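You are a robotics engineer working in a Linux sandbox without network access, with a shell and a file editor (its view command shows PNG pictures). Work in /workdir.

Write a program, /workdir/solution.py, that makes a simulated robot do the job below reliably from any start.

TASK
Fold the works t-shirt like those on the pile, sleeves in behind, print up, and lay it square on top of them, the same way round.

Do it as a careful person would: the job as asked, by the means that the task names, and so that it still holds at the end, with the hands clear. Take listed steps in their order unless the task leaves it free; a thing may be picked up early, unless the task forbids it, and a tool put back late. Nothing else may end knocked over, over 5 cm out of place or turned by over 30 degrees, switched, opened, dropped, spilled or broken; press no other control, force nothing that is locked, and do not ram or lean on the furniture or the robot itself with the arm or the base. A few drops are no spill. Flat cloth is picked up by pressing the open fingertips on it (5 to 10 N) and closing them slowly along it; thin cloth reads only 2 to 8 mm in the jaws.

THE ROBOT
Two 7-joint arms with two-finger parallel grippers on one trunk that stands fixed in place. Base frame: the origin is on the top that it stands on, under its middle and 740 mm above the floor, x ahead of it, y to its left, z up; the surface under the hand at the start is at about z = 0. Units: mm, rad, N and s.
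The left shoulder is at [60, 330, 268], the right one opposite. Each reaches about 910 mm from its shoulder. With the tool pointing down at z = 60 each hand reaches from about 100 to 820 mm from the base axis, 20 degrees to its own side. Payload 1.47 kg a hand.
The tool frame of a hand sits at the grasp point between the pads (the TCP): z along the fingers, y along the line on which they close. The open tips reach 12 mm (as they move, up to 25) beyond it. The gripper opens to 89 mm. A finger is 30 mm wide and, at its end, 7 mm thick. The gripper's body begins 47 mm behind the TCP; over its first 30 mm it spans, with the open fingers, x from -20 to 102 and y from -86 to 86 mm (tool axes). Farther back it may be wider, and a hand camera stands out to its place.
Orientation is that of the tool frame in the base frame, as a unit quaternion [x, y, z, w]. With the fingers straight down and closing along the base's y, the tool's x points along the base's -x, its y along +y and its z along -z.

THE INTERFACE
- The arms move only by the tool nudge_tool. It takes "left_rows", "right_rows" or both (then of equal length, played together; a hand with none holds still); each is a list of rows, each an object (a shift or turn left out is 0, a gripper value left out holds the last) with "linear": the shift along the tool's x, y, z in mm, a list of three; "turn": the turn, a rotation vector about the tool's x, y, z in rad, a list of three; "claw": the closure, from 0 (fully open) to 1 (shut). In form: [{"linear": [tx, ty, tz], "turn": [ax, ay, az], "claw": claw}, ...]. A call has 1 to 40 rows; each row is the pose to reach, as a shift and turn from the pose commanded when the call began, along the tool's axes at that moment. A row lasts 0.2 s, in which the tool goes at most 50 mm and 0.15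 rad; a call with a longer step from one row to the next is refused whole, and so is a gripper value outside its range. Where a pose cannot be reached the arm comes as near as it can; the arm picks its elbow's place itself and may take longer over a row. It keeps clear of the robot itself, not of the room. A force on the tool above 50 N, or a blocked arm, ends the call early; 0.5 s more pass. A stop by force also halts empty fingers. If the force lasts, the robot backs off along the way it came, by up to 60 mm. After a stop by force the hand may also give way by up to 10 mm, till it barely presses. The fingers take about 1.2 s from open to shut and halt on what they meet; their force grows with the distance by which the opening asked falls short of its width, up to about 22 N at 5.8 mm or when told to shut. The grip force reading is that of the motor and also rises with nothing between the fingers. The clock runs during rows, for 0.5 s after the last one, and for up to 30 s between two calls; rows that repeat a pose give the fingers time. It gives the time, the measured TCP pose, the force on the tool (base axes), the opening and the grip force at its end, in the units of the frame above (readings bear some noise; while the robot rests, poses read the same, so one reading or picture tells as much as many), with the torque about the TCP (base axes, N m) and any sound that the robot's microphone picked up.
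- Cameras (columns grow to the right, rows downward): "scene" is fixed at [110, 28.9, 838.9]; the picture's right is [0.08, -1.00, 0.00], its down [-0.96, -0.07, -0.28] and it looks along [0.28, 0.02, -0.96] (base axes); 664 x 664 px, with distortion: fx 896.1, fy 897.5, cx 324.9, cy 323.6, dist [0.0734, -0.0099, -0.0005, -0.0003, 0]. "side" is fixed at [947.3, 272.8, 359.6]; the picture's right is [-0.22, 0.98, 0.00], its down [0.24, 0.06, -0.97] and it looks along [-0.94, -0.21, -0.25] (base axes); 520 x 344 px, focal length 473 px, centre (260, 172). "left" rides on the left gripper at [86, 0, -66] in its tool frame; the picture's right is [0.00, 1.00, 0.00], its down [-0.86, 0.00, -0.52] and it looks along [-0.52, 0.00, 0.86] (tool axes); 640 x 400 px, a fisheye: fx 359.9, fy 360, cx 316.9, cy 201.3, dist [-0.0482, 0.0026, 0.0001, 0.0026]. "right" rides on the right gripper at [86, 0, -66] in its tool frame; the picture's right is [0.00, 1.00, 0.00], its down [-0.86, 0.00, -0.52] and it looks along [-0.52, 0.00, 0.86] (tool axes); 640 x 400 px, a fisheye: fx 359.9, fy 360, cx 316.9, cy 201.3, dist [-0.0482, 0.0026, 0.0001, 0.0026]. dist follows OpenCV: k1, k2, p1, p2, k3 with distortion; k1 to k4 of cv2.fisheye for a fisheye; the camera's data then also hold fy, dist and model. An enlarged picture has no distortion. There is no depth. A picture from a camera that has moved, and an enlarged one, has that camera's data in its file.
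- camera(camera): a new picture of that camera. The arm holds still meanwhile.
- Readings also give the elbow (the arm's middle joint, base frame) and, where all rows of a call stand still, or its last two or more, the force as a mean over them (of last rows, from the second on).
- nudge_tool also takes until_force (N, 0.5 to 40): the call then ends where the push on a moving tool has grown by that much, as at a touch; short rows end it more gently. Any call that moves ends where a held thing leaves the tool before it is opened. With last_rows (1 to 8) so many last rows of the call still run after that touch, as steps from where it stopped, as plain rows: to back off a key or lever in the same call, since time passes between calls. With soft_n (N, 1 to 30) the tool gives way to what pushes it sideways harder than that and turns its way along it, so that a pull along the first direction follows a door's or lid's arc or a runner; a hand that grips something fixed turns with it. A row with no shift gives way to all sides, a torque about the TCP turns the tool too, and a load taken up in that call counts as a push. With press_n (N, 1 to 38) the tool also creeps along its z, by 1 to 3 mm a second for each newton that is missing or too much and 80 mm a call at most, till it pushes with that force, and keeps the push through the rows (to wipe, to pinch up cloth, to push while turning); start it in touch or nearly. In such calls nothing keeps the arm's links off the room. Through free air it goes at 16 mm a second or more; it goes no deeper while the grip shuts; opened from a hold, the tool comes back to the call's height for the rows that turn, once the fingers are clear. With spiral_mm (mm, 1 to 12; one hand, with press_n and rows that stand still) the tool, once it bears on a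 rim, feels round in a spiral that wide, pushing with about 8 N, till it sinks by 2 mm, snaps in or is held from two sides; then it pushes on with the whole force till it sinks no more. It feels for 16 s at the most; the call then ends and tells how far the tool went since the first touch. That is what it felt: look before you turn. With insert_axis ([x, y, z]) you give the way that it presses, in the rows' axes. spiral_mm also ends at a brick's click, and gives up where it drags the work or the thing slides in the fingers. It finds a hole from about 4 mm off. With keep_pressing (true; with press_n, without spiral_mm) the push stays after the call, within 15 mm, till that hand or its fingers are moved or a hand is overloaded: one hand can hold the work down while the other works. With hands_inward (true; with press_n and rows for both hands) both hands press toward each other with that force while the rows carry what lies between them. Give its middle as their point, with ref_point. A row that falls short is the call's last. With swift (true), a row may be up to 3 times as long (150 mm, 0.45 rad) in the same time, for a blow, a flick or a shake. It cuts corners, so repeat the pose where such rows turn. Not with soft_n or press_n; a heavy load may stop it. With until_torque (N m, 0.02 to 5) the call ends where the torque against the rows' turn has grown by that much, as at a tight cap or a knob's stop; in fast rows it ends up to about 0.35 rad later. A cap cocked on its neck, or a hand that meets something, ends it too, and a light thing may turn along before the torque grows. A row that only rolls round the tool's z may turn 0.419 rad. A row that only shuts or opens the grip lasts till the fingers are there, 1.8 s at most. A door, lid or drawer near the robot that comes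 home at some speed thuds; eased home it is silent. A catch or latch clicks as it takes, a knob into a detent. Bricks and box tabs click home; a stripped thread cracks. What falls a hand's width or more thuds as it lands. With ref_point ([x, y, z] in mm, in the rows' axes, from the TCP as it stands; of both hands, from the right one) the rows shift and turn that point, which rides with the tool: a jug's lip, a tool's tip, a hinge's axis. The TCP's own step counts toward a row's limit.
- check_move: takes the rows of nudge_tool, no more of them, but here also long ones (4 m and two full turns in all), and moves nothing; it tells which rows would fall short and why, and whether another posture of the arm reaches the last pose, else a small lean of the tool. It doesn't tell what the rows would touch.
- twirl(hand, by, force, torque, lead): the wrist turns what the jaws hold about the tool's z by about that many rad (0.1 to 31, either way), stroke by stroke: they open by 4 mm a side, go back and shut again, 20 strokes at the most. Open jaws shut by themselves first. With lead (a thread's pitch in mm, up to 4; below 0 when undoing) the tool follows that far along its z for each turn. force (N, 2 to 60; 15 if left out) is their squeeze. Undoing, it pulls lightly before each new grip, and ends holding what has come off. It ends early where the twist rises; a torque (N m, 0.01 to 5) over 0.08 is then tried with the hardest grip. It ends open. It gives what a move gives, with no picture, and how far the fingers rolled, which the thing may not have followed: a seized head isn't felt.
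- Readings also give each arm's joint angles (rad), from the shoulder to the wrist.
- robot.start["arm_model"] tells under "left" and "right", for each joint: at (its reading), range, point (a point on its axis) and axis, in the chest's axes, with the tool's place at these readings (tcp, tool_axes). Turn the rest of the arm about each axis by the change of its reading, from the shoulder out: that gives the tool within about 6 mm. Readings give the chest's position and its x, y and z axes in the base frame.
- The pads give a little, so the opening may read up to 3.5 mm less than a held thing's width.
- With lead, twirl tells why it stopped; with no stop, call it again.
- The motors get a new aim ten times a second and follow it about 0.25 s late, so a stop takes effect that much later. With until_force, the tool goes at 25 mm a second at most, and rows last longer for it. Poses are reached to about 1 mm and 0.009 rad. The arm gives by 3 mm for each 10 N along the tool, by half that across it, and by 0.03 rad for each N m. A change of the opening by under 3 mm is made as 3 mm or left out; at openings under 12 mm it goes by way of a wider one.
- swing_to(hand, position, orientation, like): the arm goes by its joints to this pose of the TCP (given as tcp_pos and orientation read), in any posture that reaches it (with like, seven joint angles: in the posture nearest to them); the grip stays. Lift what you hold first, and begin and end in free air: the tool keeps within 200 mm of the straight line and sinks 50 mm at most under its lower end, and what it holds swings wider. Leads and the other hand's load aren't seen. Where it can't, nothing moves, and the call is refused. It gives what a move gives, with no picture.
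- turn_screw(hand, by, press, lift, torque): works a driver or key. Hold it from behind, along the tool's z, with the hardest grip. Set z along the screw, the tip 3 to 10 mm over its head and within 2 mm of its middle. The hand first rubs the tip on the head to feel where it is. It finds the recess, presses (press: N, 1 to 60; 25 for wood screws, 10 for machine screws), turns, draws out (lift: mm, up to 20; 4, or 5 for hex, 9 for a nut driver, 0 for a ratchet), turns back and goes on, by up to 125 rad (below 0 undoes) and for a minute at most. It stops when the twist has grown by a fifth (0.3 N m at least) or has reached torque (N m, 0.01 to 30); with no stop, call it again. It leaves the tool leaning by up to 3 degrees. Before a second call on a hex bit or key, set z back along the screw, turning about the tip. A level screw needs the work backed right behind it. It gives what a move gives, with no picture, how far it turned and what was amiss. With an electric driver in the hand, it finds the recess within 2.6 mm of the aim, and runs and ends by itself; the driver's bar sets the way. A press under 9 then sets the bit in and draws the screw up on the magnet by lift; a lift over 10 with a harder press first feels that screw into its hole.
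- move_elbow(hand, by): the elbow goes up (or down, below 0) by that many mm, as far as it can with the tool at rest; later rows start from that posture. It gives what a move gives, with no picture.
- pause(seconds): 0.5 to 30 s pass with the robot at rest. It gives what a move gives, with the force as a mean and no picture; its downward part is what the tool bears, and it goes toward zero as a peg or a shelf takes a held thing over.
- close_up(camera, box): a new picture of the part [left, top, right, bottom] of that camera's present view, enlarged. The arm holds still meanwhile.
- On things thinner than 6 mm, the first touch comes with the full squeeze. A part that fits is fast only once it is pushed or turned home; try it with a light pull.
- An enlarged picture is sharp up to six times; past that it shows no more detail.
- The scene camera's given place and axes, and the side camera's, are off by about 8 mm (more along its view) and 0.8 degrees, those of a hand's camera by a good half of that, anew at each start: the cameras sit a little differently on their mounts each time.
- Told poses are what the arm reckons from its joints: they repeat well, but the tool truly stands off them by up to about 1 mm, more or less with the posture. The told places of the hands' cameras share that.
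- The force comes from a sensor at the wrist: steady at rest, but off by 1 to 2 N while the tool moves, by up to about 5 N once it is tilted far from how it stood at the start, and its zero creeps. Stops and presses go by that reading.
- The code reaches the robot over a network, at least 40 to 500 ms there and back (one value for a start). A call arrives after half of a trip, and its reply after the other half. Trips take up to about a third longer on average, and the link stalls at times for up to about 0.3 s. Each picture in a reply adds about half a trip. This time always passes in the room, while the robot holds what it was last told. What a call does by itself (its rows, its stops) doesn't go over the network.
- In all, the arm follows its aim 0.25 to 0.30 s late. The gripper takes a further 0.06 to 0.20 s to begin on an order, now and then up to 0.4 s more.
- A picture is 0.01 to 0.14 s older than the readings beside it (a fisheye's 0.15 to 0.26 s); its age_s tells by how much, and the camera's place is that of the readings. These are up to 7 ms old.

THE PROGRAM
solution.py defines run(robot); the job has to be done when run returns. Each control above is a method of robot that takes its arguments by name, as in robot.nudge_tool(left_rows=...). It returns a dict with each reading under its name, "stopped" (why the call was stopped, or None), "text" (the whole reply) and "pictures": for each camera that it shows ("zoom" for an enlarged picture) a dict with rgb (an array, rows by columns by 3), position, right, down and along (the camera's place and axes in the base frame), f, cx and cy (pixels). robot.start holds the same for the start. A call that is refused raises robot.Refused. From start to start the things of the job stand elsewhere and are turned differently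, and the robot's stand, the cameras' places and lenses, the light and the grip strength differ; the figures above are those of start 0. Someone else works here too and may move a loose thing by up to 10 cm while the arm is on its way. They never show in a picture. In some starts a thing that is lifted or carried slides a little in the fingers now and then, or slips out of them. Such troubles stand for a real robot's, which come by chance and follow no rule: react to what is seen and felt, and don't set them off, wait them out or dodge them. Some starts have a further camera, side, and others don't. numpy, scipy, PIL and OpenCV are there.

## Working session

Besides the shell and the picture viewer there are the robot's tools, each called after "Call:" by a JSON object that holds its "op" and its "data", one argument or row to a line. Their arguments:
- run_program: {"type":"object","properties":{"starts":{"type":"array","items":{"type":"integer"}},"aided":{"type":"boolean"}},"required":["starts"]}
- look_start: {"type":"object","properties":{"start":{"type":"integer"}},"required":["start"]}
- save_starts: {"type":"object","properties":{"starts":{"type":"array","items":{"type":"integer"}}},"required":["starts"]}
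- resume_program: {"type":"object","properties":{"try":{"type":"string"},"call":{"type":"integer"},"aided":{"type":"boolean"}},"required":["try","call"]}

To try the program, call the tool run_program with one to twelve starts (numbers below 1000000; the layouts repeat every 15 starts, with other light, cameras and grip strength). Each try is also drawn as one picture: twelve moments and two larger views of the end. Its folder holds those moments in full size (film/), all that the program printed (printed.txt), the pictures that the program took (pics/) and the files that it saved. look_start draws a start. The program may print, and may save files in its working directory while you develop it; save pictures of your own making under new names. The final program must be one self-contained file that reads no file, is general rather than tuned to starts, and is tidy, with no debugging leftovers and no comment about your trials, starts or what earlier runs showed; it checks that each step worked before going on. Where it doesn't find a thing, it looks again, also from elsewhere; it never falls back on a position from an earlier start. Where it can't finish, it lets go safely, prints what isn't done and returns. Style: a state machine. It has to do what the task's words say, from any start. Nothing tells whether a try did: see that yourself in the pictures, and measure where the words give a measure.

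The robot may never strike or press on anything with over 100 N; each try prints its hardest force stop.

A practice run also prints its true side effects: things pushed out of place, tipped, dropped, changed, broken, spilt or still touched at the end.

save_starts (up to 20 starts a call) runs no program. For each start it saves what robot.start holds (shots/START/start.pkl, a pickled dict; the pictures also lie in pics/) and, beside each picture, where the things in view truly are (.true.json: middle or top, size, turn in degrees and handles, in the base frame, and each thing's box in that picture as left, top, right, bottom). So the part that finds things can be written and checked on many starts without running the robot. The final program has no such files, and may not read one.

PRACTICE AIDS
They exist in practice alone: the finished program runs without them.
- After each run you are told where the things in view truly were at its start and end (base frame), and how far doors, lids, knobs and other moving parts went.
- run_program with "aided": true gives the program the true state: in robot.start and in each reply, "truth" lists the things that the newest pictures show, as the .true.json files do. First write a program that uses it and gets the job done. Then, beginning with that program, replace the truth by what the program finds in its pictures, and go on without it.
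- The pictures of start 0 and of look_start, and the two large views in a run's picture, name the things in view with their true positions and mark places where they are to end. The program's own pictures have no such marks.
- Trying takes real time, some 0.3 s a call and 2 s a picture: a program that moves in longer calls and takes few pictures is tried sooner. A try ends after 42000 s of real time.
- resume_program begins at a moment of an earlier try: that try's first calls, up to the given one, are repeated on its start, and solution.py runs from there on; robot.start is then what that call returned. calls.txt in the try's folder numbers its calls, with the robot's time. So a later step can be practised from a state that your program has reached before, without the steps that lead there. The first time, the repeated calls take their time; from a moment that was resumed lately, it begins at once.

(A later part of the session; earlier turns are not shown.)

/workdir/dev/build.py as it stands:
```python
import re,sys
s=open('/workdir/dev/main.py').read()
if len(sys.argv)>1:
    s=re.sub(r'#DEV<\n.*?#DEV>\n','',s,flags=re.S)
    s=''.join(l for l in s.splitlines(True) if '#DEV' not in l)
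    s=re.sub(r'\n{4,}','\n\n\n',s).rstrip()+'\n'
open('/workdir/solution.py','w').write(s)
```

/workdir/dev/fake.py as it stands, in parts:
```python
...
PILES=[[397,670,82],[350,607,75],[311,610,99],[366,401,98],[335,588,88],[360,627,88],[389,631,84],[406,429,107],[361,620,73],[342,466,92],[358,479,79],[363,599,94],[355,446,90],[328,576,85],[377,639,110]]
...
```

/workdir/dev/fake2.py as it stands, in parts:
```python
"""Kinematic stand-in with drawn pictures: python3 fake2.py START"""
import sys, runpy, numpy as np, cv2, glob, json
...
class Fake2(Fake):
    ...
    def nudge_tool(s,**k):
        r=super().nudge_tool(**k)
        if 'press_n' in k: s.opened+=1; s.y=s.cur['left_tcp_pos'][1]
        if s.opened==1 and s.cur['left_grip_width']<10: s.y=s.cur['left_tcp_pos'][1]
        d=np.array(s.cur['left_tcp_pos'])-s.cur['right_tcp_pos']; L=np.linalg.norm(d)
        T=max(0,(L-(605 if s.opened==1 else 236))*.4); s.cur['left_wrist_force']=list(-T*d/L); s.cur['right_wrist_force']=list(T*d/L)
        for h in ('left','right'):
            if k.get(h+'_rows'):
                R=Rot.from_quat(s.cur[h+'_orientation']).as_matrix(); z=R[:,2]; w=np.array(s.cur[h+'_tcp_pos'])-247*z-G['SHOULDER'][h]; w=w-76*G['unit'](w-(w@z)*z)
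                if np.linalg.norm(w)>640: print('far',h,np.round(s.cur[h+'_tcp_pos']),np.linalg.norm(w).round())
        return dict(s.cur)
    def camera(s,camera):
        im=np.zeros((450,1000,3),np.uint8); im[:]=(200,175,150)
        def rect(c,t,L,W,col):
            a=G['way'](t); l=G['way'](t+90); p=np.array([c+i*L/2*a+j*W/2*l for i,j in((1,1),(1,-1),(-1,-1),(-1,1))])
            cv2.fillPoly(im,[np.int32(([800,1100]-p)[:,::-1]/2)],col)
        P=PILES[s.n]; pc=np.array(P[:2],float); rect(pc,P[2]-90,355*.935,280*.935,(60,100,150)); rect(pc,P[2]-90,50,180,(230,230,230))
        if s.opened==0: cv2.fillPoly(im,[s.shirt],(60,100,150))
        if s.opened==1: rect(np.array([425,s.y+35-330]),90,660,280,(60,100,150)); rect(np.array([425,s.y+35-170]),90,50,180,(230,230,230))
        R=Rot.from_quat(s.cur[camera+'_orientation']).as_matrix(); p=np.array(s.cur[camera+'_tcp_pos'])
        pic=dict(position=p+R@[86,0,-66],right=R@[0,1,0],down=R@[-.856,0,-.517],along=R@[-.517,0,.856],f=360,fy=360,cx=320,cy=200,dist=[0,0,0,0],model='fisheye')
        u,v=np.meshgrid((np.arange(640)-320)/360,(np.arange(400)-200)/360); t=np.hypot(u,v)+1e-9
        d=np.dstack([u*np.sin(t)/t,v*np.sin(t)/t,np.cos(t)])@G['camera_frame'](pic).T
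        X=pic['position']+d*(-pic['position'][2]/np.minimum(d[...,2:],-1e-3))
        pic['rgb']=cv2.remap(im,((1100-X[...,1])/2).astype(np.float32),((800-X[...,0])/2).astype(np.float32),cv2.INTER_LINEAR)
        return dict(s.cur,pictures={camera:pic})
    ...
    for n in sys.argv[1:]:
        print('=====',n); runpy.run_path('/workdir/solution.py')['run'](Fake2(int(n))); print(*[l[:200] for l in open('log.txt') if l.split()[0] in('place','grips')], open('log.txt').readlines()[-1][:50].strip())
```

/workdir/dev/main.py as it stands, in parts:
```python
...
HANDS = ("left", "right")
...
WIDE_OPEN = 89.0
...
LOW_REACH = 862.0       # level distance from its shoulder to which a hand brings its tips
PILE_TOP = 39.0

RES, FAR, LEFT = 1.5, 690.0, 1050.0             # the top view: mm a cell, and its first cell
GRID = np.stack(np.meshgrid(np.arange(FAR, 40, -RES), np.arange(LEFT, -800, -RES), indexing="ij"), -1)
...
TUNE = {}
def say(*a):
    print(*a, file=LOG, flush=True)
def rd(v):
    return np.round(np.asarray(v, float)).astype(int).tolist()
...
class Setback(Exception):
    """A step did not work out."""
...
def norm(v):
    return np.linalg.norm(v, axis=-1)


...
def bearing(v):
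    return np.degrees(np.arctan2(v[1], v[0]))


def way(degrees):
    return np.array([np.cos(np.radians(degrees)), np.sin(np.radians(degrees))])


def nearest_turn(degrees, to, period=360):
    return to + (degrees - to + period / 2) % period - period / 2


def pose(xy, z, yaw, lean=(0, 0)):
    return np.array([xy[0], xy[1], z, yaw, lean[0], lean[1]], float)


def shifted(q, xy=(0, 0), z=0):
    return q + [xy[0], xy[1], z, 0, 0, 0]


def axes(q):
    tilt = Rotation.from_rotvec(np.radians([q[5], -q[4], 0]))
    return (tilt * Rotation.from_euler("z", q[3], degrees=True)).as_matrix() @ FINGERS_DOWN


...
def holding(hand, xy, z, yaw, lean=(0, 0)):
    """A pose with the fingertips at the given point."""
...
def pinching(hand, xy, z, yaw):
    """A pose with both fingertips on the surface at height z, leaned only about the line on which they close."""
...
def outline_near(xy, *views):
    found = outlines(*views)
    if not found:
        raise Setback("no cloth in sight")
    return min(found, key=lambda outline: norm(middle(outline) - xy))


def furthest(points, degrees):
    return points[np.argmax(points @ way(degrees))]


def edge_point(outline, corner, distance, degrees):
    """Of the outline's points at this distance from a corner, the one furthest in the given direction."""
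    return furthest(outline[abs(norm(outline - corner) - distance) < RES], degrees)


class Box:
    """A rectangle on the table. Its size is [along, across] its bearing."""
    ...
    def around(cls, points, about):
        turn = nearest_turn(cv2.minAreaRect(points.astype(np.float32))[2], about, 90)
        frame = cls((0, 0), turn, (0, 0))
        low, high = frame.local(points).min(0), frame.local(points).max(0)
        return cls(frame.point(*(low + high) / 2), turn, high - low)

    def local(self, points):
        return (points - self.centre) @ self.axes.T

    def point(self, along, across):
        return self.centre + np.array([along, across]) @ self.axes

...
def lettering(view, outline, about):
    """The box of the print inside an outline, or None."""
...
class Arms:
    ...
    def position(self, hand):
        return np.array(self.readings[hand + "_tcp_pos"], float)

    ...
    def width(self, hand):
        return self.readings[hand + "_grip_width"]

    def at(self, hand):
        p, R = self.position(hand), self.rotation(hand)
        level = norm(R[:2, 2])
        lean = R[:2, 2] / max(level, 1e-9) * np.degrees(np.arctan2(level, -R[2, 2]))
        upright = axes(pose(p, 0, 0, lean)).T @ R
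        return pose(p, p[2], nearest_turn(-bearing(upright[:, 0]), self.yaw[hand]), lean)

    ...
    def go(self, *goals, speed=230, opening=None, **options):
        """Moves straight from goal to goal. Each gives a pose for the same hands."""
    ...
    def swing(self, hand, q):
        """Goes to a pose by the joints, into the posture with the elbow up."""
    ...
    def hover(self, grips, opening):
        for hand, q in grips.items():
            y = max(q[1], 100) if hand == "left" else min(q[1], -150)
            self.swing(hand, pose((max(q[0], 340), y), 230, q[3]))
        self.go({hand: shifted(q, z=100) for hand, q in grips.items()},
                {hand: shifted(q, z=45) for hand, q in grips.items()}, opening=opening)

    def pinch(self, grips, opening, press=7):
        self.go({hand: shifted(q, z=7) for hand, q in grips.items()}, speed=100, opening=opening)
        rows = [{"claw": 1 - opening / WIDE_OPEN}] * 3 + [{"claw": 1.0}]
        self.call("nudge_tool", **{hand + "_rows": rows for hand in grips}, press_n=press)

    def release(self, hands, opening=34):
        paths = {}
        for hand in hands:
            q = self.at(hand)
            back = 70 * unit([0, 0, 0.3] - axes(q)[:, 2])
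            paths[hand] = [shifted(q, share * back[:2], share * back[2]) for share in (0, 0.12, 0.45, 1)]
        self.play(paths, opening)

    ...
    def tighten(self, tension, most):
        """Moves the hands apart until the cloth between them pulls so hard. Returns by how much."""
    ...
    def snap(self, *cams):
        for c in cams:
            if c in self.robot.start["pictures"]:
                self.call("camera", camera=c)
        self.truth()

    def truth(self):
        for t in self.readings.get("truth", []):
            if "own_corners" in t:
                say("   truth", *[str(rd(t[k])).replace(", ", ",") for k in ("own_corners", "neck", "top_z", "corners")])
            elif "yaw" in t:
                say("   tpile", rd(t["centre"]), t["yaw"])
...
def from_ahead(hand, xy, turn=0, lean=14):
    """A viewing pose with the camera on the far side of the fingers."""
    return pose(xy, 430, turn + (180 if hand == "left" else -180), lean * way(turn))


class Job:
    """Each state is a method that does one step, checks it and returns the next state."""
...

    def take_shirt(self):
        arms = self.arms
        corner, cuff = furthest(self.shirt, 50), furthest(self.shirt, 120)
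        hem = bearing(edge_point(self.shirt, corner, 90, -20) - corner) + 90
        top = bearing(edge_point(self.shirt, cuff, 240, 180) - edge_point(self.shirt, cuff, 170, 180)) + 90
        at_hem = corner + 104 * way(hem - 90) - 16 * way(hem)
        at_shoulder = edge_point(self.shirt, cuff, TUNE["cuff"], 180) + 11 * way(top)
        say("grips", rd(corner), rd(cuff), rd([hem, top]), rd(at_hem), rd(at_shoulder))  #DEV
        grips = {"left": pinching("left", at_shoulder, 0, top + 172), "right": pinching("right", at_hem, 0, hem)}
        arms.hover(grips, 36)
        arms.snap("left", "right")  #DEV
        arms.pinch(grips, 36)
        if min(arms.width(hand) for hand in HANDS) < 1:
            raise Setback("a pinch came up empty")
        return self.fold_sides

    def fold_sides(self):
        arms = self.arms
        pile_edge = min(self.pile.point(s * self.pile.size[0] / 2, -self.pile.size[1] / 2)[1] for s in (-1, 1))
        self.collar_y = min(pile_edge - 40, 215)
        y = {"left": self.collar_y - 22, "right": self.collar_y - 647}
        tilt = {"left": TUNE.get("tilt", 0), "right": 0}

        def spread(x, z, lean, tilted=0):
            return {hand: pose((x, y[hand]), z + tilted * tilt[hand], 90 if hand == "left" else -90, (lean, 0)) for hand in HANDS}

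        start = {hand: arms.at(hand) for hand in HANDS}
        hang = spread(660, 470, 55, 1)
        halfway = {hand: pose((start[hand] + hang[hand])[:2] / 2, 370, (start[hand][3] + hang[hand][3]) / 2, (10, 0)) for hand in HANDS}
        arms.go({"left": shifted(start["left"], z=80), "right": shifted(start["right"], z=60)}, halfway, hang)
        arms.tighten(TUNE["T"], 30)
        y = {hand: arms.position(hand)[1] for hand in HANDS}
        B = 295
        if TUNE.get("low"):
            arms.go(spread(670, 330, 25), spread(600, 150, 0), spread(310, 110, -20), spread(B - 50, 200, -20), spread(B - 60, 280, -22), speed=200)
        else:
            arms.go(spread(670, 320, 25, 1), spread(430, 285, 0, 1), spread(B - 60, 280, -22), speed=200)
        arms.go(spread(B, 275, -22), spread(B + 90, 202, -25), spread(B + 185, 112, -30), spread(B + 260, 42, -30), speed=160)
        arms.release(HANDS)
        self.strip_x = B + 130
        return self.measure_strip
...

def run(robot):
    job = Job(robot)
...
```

View /workdir/pics/v.png

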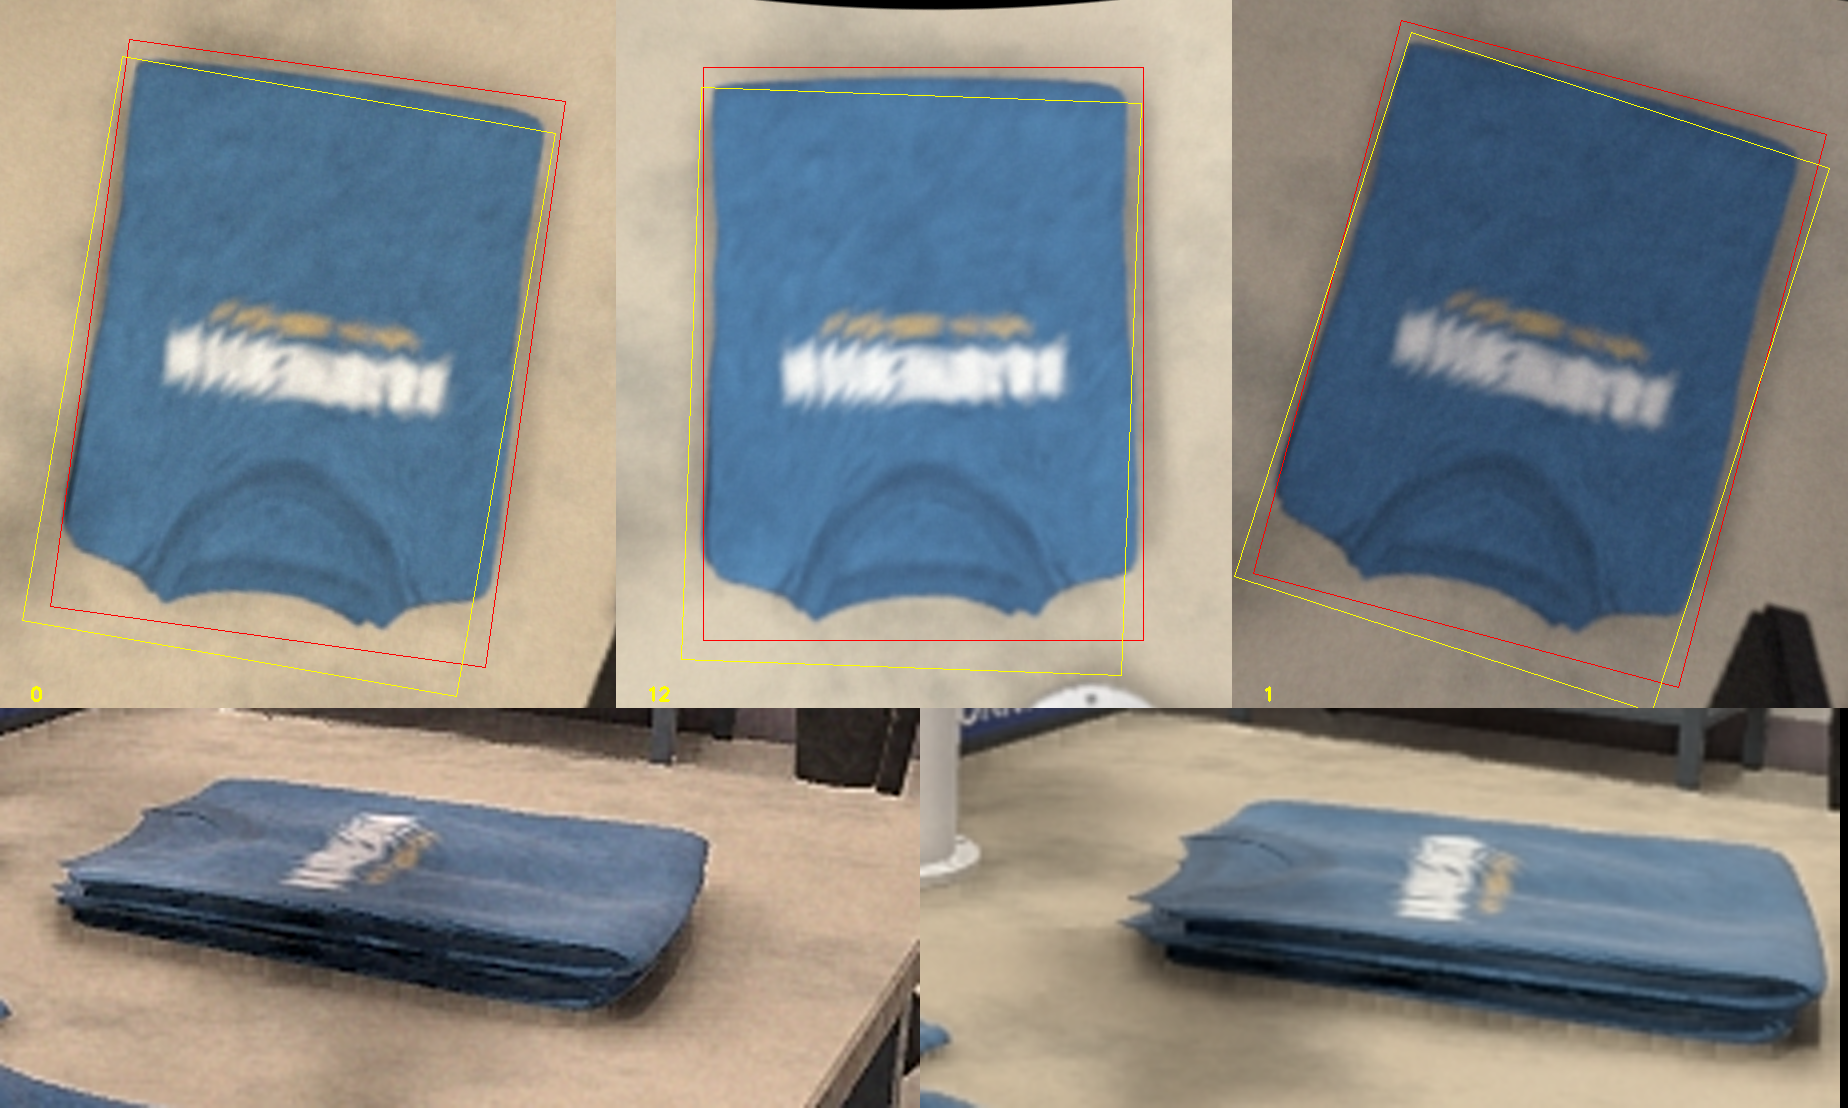

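```bash
cd /workdir
cd dev; cp main.py main14.py; python3 - <<'E'
s=open('main.py').read()
a=s.index("    def take_shirt(self):")
b=s.index("def run(robot):")
s=s[:a]+'''    def take_shirt(self):
        arms = self.arms
        corner, cuff = furthest(self.shirt, 50), furthest(self.shirt, 120)
        hem = bearing(edge_point(self.shirt, corner, 90, -20) - corner) + 90
        top = bearing(edge_point(self.shirt, cuff, 240, 180) - edge_point(self.shirt, cuff, 170, 180)) + 90
        at_hem = corner + 104 * way(hem - 90) - 20 * way(hem)
        at_shoulder = edge_point(self.shirt, cuff, TUNE["cuff"], 180) + 13 * way(top)
        say("grips", rd(corner), rd(cuff), rd([hem, top]), rd(at_hem), rd(at_shoulder))  #DEV
        grips = {"left": pinching("left", at_shoulder, 0, top + 172), "right": pinching("right", at_hem, 0, hem - 90 * TUNE["sweep"])}
        if TUNE["sweep"]:
            grips["right"] = pinching("right", at_hem, 0, hem - 90)
        arms.hover(grips, TUNE["open1"])
        arms.snap("left", "right")  #DEV
        arms.pinch(grips, TUNE["open1"])
        if min(arms.width(hand) for hand in HANDS) < 1:
            raise Setback("a pinch came up empty")
        return self.fold_first_side

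    def fold_first_side(self):
        arms = self.arms
        span = 600 if TUNE["sweep"] else 615
        yaw = {"left": 90, "right": -90 - 90 * TUNE["sweep"]}

        def spread(x, y, z, lean, up=0):
            return {"left": holding("left", (x, y), z, yaw["left"], (lean, 0)),
                    "right": holding("right", (x, y - span), z + up, yaw["right"], (lean, 0))}

        start = {hand: arms.at(hand) for hand in HANDS}
        y = COLLAR_Y - 45
        hang = spread(680, y + 130, 455, 55)
        halfway = {hand: pose((start[hand] + hang[hand])[:2] / 2, 370, (start[hand][3] + hang[hand][3]) / 2, (10, 0)) for hand in HANDS}
        arms.go({"left": shifted(start["left"], z=80), "right": shifted(start["right"], z=60)}, halfway, hang)
        span += arms.tighten(TUNE["T"], 36)
        arms.go(spread(670, y, 400, 50), spread(640, y, 200, 35), spread(480, y, 90, 30, 30), spread(EDGE_X + 25, y, 16, TUNE["lean1"], TUNE["up"]), speed=200)
        arms.snap("side", "scene")  #DEV
        arms.release(["left"], 45)
        arms.go({"left": pose((380, 120), 260, 90)}, opening=WIDE_OPEN)
        self.shoulder, self.span = y, span
        return self.fold_hem

    def fold_hem(self):
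        arms = self.arms
        start = arms.at("right")
        end = self.shoulder - TUNE["hem"]
        centre, radius = (self.shoulder - self.span + end) / 2, (end - self.shoulder + self.span) / 2
        goals = []
        for angle in (30, 60, 90, 120, 150):
            y, z = centre - radius * np.cos(np.radians(angle)), TUNE["arc"] * radius * np.sin(np.radians(angle)) + 15
            goals.append({"right": holding("right", (EDGE_X + 20 + TUNE["out"] * np.sin(np.radians(angle)), y), z, start[3], (0, -TUNE["flip"] * angle / 180))})
        goals.append({"right": holding("right", (EDGE_X + TUNE["hemx"], end), 28, start[3], (0, -TUNE["flip"]))})
        arms.go(*goals, speed=TUNE["carry"])
        arms.snap("side", "scene")  #DEV
        arms.release(["right"], 45)
        arms.go({"right": pose((400, arms.position("right")[1] - 60), 260, start[3])}, opening=WIDE_OPEN)
        return self.fetch_pile

    def look_at_pile(self):
        self.arms.swing("left", from_ahead("left", self.pile.centre, self.pile.turn, 22))
        view = self.view("left", 34)
        view.cloth[np.any(abs(self.pile.local(GRID)) > self.pile.size / 2 + 35, axis=-1)] = 0
        self.pile = Box.around(outline_near(self.pile.centre, view), 0)
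        self.arms.truth()  #DEV
        say("pile", self.pile)  #DEV

    def push_pile(self, goal):
        """Slides the pile sideways with both open fingertips against its lowest shirt."""
        arms, pile = self.arms, self.pile
        shift = goal - pile.centre
        side = np.sign(pile.axes[1] @ shift)
        normal = side * pile.axes[1]
        lean = 20 if side > 0 else 0
        touch = pile.centre - shift * pile.size[1] / 2 / (shift @ normal) - (14 + 0.2 * lean) * normal
        q = pose(touch, 21, pile.turn + 180 - 90 * side, lean * normal)
        arms.swing("left", shifted(q, -40 * normal, 150))
        arms.go({"left": shifted(q, -40 * normal, 60)}, {"left": shifted(q, -25 * normal)}, opening=WIDE_OPEN)
        arms.go({"left": q}, {"left": shifted(q, shift)}, speed=110)
        arms.snap("left", "side")  #DEV
        arms.go({"left": shifted(q, shift - 30 * normal, 10)}, {"left": shifted(q, shift - 40 * normal, 150)})
        self.pile = Box(goal, pile.turn, pile.size)

    def fetch_pile(self):
        self.home = self.pile
        self.top = PILE_TOP
        goal = np.array([385.0, TUNE["pile_y"]])
        slant = np.clip(nearest_turn(bearing(goal - self.pile.centre) - self.pile.turn + 90, 0), -24, 24)
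        heading = way(self.pile.turn - 90 + slant)
        goal = self.pile.centre + heading * (goal[1] - self.pile.centre[1]) / heading[1]
        say("goal", rd(goal), round(slant))  #DEV
        if TUNE.get("table"):
            self.pile, self.top = Box((385, TUNE["pile_y"]), 0, self.pile.size), 0
        else:
            self.push_pile(goal)
            self.look_at_pile()
            self.arms.swing("left", pose((380, 120), 300, 90))
        return self.take_packet

    def take_packet(self):
        arms = self.arms
        arms.swing("right", from_ahead("right", (400, COLLAR_Y - 200)))
        view = self.view("right", 12)
        view.cloth[GRID[..., 1] > COLLAR_Y + 30] = 0
        outline = outline_near((450, COLLAR_Y - 200), view)
        arms.snap("side")  #DEV

        def edge(y):
            return outline[abs(outline[:, 1] - y) < 12, 0].min()

        fold = outline[outline[:, 0] < edge(COLLAR_Y - 270) + 45, 1].min()
        y = {"left": self.shoulder - TUNE["hem"] - TUNE["past"], "right": fold + 26}
        self.grips = {hand: np.array([edge(y[hand]) + TUNE["inset"], y[hand]]) for hand in HANDS}
        self.top_y = outline[outline[:, 0] < EDGE_X + 260, 1].max()
        say("packet corners", round(fold), round(self.top_y), {h: rd(g) for h, g in self.grips.items()})  #DEV
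        self.turn = bearing(self.grips["right"] - self.grips["left"])
        grips = {hand: pinching(hand, self.grips[hand], 3, self.turn + (180 if hand == "left" else -180)) for hand in HANDS}
        for q in grips.values():
            q[4] += TUNE["tilt"]
            q[2] += 0.4 * TUNE["tilt"]
        arms.hover(grips, TUNE["open2"])
        arms.snap("left", "right")  #DEV
        arms.pinch(grips, TUNE["open2"])
        if min(arms.width(hand) for hand in HANDS) < 1:
            raise Setback("a pinch came up empty")
        return self.lay_on_pile

    def lay_on_pile(self):
        arms, pile = self.arms, self.pile
        start = (self.grips["left"] + self.grips["right"]) / 2
        half = norm(self.grips["left"] - start) + TUNE["wider"] / 2
        along = (self.top_y - self.grips["left"][1] - 26) / 2

        def pair(xy, turn, z, lean=0):
            to_fold, tips = half * way(turn), lean * way(turn + 90)
            return {"left": holding("left", xy - to_fold, z, turn + 180, tips), "right": holding("right", xy + to_fold, z, turn - 180, tips)}

        def over_pile(u, h, lean=0):
            return pair(pile.point(along, u), pile.turn, self.top + h, lean)

        first, high = pile.point(along, TUNE["first"]), self.top + 510
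        arms.go(pair(start + (10, 0), self.turn, 70), pair(start + (80, 10), self.turn, 220), pair(start + (140, 30), self.turn + 10, 400),
                pair(0.6 * (start + (140, 30)) + 0.4 * first, -50, high), pair(0.25 * (start + (140, 30)) + 0.75 * first, -15, high),
                over_pile(TUNE["first"], 505), speed=200)
        arms.snap("side", "scene")  #DEV
        F, h = -141, TUNE["h"]
        arms.go(over_pile(TUNE["first"] - 15, 455), over_pile((TUNE["first"] + F) / 2 + 30, 340), over_pile(F + 50, h + 8), over_pile(F - 60, h + 3), speed=170)
        arms.snap("side", "scene")  #DEV
        arms.go(over_pile(F, h - 3, -5), over_pile(F + 92, h - 76, -10), over_pile(F + 184, h - 164, -TUNE["lean3"] * 0.7), over_pile(F + 256, 26, -TUNE["lean3"]), speed=160)
        arms.snap("side", "left")  #DEV
        arms.release(HANDS, 45)
        arms.go({"left": shifted(arms.at("left"), (40, 0), 70), "right": shifted(arms.at("right"), (0, -60), 90)}, opening=WIDE_OPEN)
        arms.swing("right", pose((430, -250), 300, -180, (0, 0)))
        return self.return_pile

    def look_at_packet(self):
        self.arms.swing("left", from_ahead("left", self.pile.centre, self.pile.turn, 22))
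        view = self.view("left", self.top + 18)
        outline = outline_near(self.pile.centre, view)
        letters = lettering(view, outline, 0)
        self.arms.snap("side")  #DEV
        say("packet", Box.around(outline, 0), "print", letters, letters and rd(self.pile.local(letters.centre)))  #DEV

    def return_pile(self):
        self.look_at_packet()
        if not TUNE.get("table") and norm(self.home.centre - self.pile.centre) > 10:
            self.push_pile(self.home.centre)
            self.look_at_packet()
        return None


def run(robot):
    job = Job(robot)
#DEV<
    t = [t for t in robot.start["truth"] if "own_corners" in t][0]
    TUNE.update(cuff=216, T=2.5, sweep=1, open1=55, lean1=25, up=50, hem=25, hemx=15, arc=0.85, out=20, flip=0, carry=220, pile_y=190, past=5, inset=18, tilt=6, open2=60,
                wider=6, first=130, h=256, lean3=15)
    TUNE.update(VARIANTS[LAYOUTS.index((int(t["centre"][0]), int(t["centre"][1])))])
    say(TUNE)
#DEV>
    state = job.survey
    try:
        while state:
            say("==", state.__name__)  #DEV
            state = state()
    except Setback as setback:
        print(f"Not done: {setback}")
        say("SETBACK", setback)  #DEV
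        job.arms.snap("side", "scene")  #DEV
#DEV<
LAYOUTS = [(329,128),(327,36),(319,43),(308,-146),(333,86),(345,77),(343,70),(320,-158),(348,75),(325,-90),(342,-59),(326,44),(309,-99),(317,69),(332,46)]
ABOVE = dict(sweep=0, flip=55, hem=15)
VARIANTS = {0: {}, 1: dict(ABOVE), 2: dict(table=1, arc=0.5, tilt=0), 3: dict(arc=0.95, out=0, tilt=12), 5: dict(ABOVE, table=1, arc=0.6, tilt=12), 6: dict(table=1, carry=245, arc=0.95, out=70, first=200, pile_y=100),
  7: dict(ABOVE, flip=0, hem=0, tilt=0), 9: dict(up=0, arc=0.65, open2=75, inset=24), 10: dict(ABOVE, up=0, open2=75, inset=24), 12: dict(up=0, hem=15, past=0, wider=12, lean3=25),
  13: dict(table=1, hem=40, past=10, first=200, pile_y=100), 14: dict(lean1=0, lean3=0, wider=0)}
#DEV>
'''
s=s.replace('''PILE_TOP = 39.0
''','''PILE_TOP = 39.0
EDGE_X, COLLAR_Y = 265.0, -60.0     # where the shirt is laid between the folds: its folded side and its collar
''')
s=s.replace('''            y = max(q[1], 100) if hand == "left" else min(q[1], -150)
''','''            y = max(q[1], 0) if hand == "left" else min(q[1], -200)
''')
open('main.py','w').write(s)
f=open('fake2.py').read()
f=f.replace("if s.opened==1: rect(np.array([425,s.y+35-330]),90,660,280,(60,100,150)); rect(np.array([425,s.y+35-170]),90,50,180,(230,230,230))",
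"if s.opened==1: rect(np.array([460,-240]),90,360,390,(60,100,150))")
f=f.replace("pc=np.array(P[:2],float);","pc=s.pc;").replace("s.n=n;","s.n=n; s.pc=np.array(PILES[n][:2],float);")
f=f.replace("        if 'press_n' in k:","""        if abs(s.cur['left_tcp_pos'][2]-21)<.1 and len(k.get('left_rows',[]))>8 and abs(p0[2]-21)<.1: d=np.array(s.cur['left_tcp_pos'])[:2]-p0[:2]; s.pc=s.pc+d*(1-25/np.linalg.norm(d))
        if 'press_n' in k:""").replace("        r=super().nudge_tool(**k)","        p0=np.array(s.cur['left_tcp_pos']); r=super().nudge_tool(**k)")
f=f.replace("355*.935,280*.935","355,280").replace("in('place','grips')","in('goal','pile','SETBACK')")
open('fake2.py','w').write(f)
E
python3 build.py; python3 fake2.py 0 1 2 3 5 6 7 12 13 14 2>&1 | tail -60; sed -n '/== take_shirt/,$p' log.txt | sed 's/F\[[^]]*\]//g' | grep -v "truth\|tpile" | cut -c1-140
```

```text
===== 0
pile Box([401, 670] -8.1 [335, 263]) errors {'left': [0, 0, 0, 0, 0, 0], 'right': [0, 0, 0, 0, 0, 0]}
 goal [385, 190] 6
 pile Box([383, 191] -7.8 [335, 265])
 packet Box([406, 670] -7.9 [319, 252]) print Box([
===== 1
pile Box([354, 606] -14.9 [334, 266]) errors {'left': [0, 0, 0, 0, 0, 0], 'right': [0, 0, 0, 0, 0, 0]}
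 goal [385, 190] 19
 pile Box([378, 192] -15.0 [335, 263])
 packet Box([363, 605] -15.0 [319, 251]) print Box(
===== 2
pile Box([316, 611] 9.1 [336, 266]) errors {'left': [0, 0, 0, 0, 0, 0], 'right': [0, -1, 0, -1, 0, 0]}
 goal [385, 190] 0
 packet Box([316, 596] 9.0 [347, 274]) print Box([3
===== 3
pile Box([361, 401] 8.0 [311, 264]) errors {'left': [0, 0, 0, 0, 0, 0], 'right': [0, 0, 0, 0, 0, 0]}
 goal [385, 190] -1
 pile Box([395, 192] 8.1 [335, 265])
 packet Box([358, 400] 8.0 [300, 251]) print Box([3
===== 5
pile Box([365, 627] -1.9 [336, 265]) errors {'left': [0, 0, 0, 0, 0, 0], 'right': [0, 0, 0, 0, 0, 0]}
 goal [385, 190] 5
 packet Box([364, 613] -1.9 [347, 273]) print Box([
===== 6
pile Box([393, 631] -6.1 [335, 264]) errors {'left': [0, 0, 0, 0, 0, 0], 'right': [0, 0, 0, 0, 0, 0]}
 goal [385, 100] 5
 packet Box([392, 613] -6.2 [346, 272]) print Box([
===== 7
Traceback (most recent call last):
  File "/workdir/dev/fake2.py", line 43, in <module>
    print('=====',n); runpy.run_path('/workdir/solution.py')['run'](Fake2(int(n))); print(*[l[:200] for l in open('log.txt') if l.split()[0] in('goal','pile','SETBACK')], open('log.txt').readlines()[-1][:50].strip())
                      ~~~~~~~~~~~~~~~~~~~~~~~~~~~~~~~~~~~~~~~~~~~~~^^^^^^^^^^^^^^^
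  File "/workdir/solution.py", line 662, in run
    state = state()
  File "/workdir/solution.py", line 492, in take_shirt
    arms.hover(grips, TUNE["open1"])
    ~~~~~~~~~~^^^^^^^^^^^^^^^^^^^^^^
  File "/workdir/solution.py", line 384, in hover
    self.swing(hand, pose((max(q[0], 340), y), 230, q[3]))
    ~~~~~~~~~~^^^^^^^^^^^^^^^^^^^^^^^^^^^^^^^^^^^^^^^^^^^^
  File "/workdir/solution.py", line 373, in swing
    self.call("swing_to", hand=hand, position=q[:3].tolist(), like=[float(v) for v in like],
    ~~~~~~~~~^^^^^^^^^^^^^^^^^^^^^^^^^^^^^^^^^^^^^^^^^^^^^^^^^^^^^^^^^^^^^^^^^^^^^^^^^^^^^^^
  File "/workdir/solution.py", line 304, in call
    reply = getattr(self.robot, control)(**arguments)
  File "/workdir/dev/fake.py", line 35, in swing_to
    assert abs(like[6])<3.06,(hand,like)
           ^^^^^^^^^^^^^^^^^
AssertionError: ('right', [0.26618624909151056, 0.0, 0.0, 1.7, 0.0, 1.4, -3.1469106121691386])
== take_shirt
grips [519, 70] [134, 126] [21, 19] [537, -34] [138, -84]
#13 swing 0/1 |[340,0,230,191,0,0]  w89.0 |[380,-220,430,-180,14,0]  w89.0   
```

```bash
cd /workdir; wc -l dev/main.py
```

```text
673 dev/main.py
```

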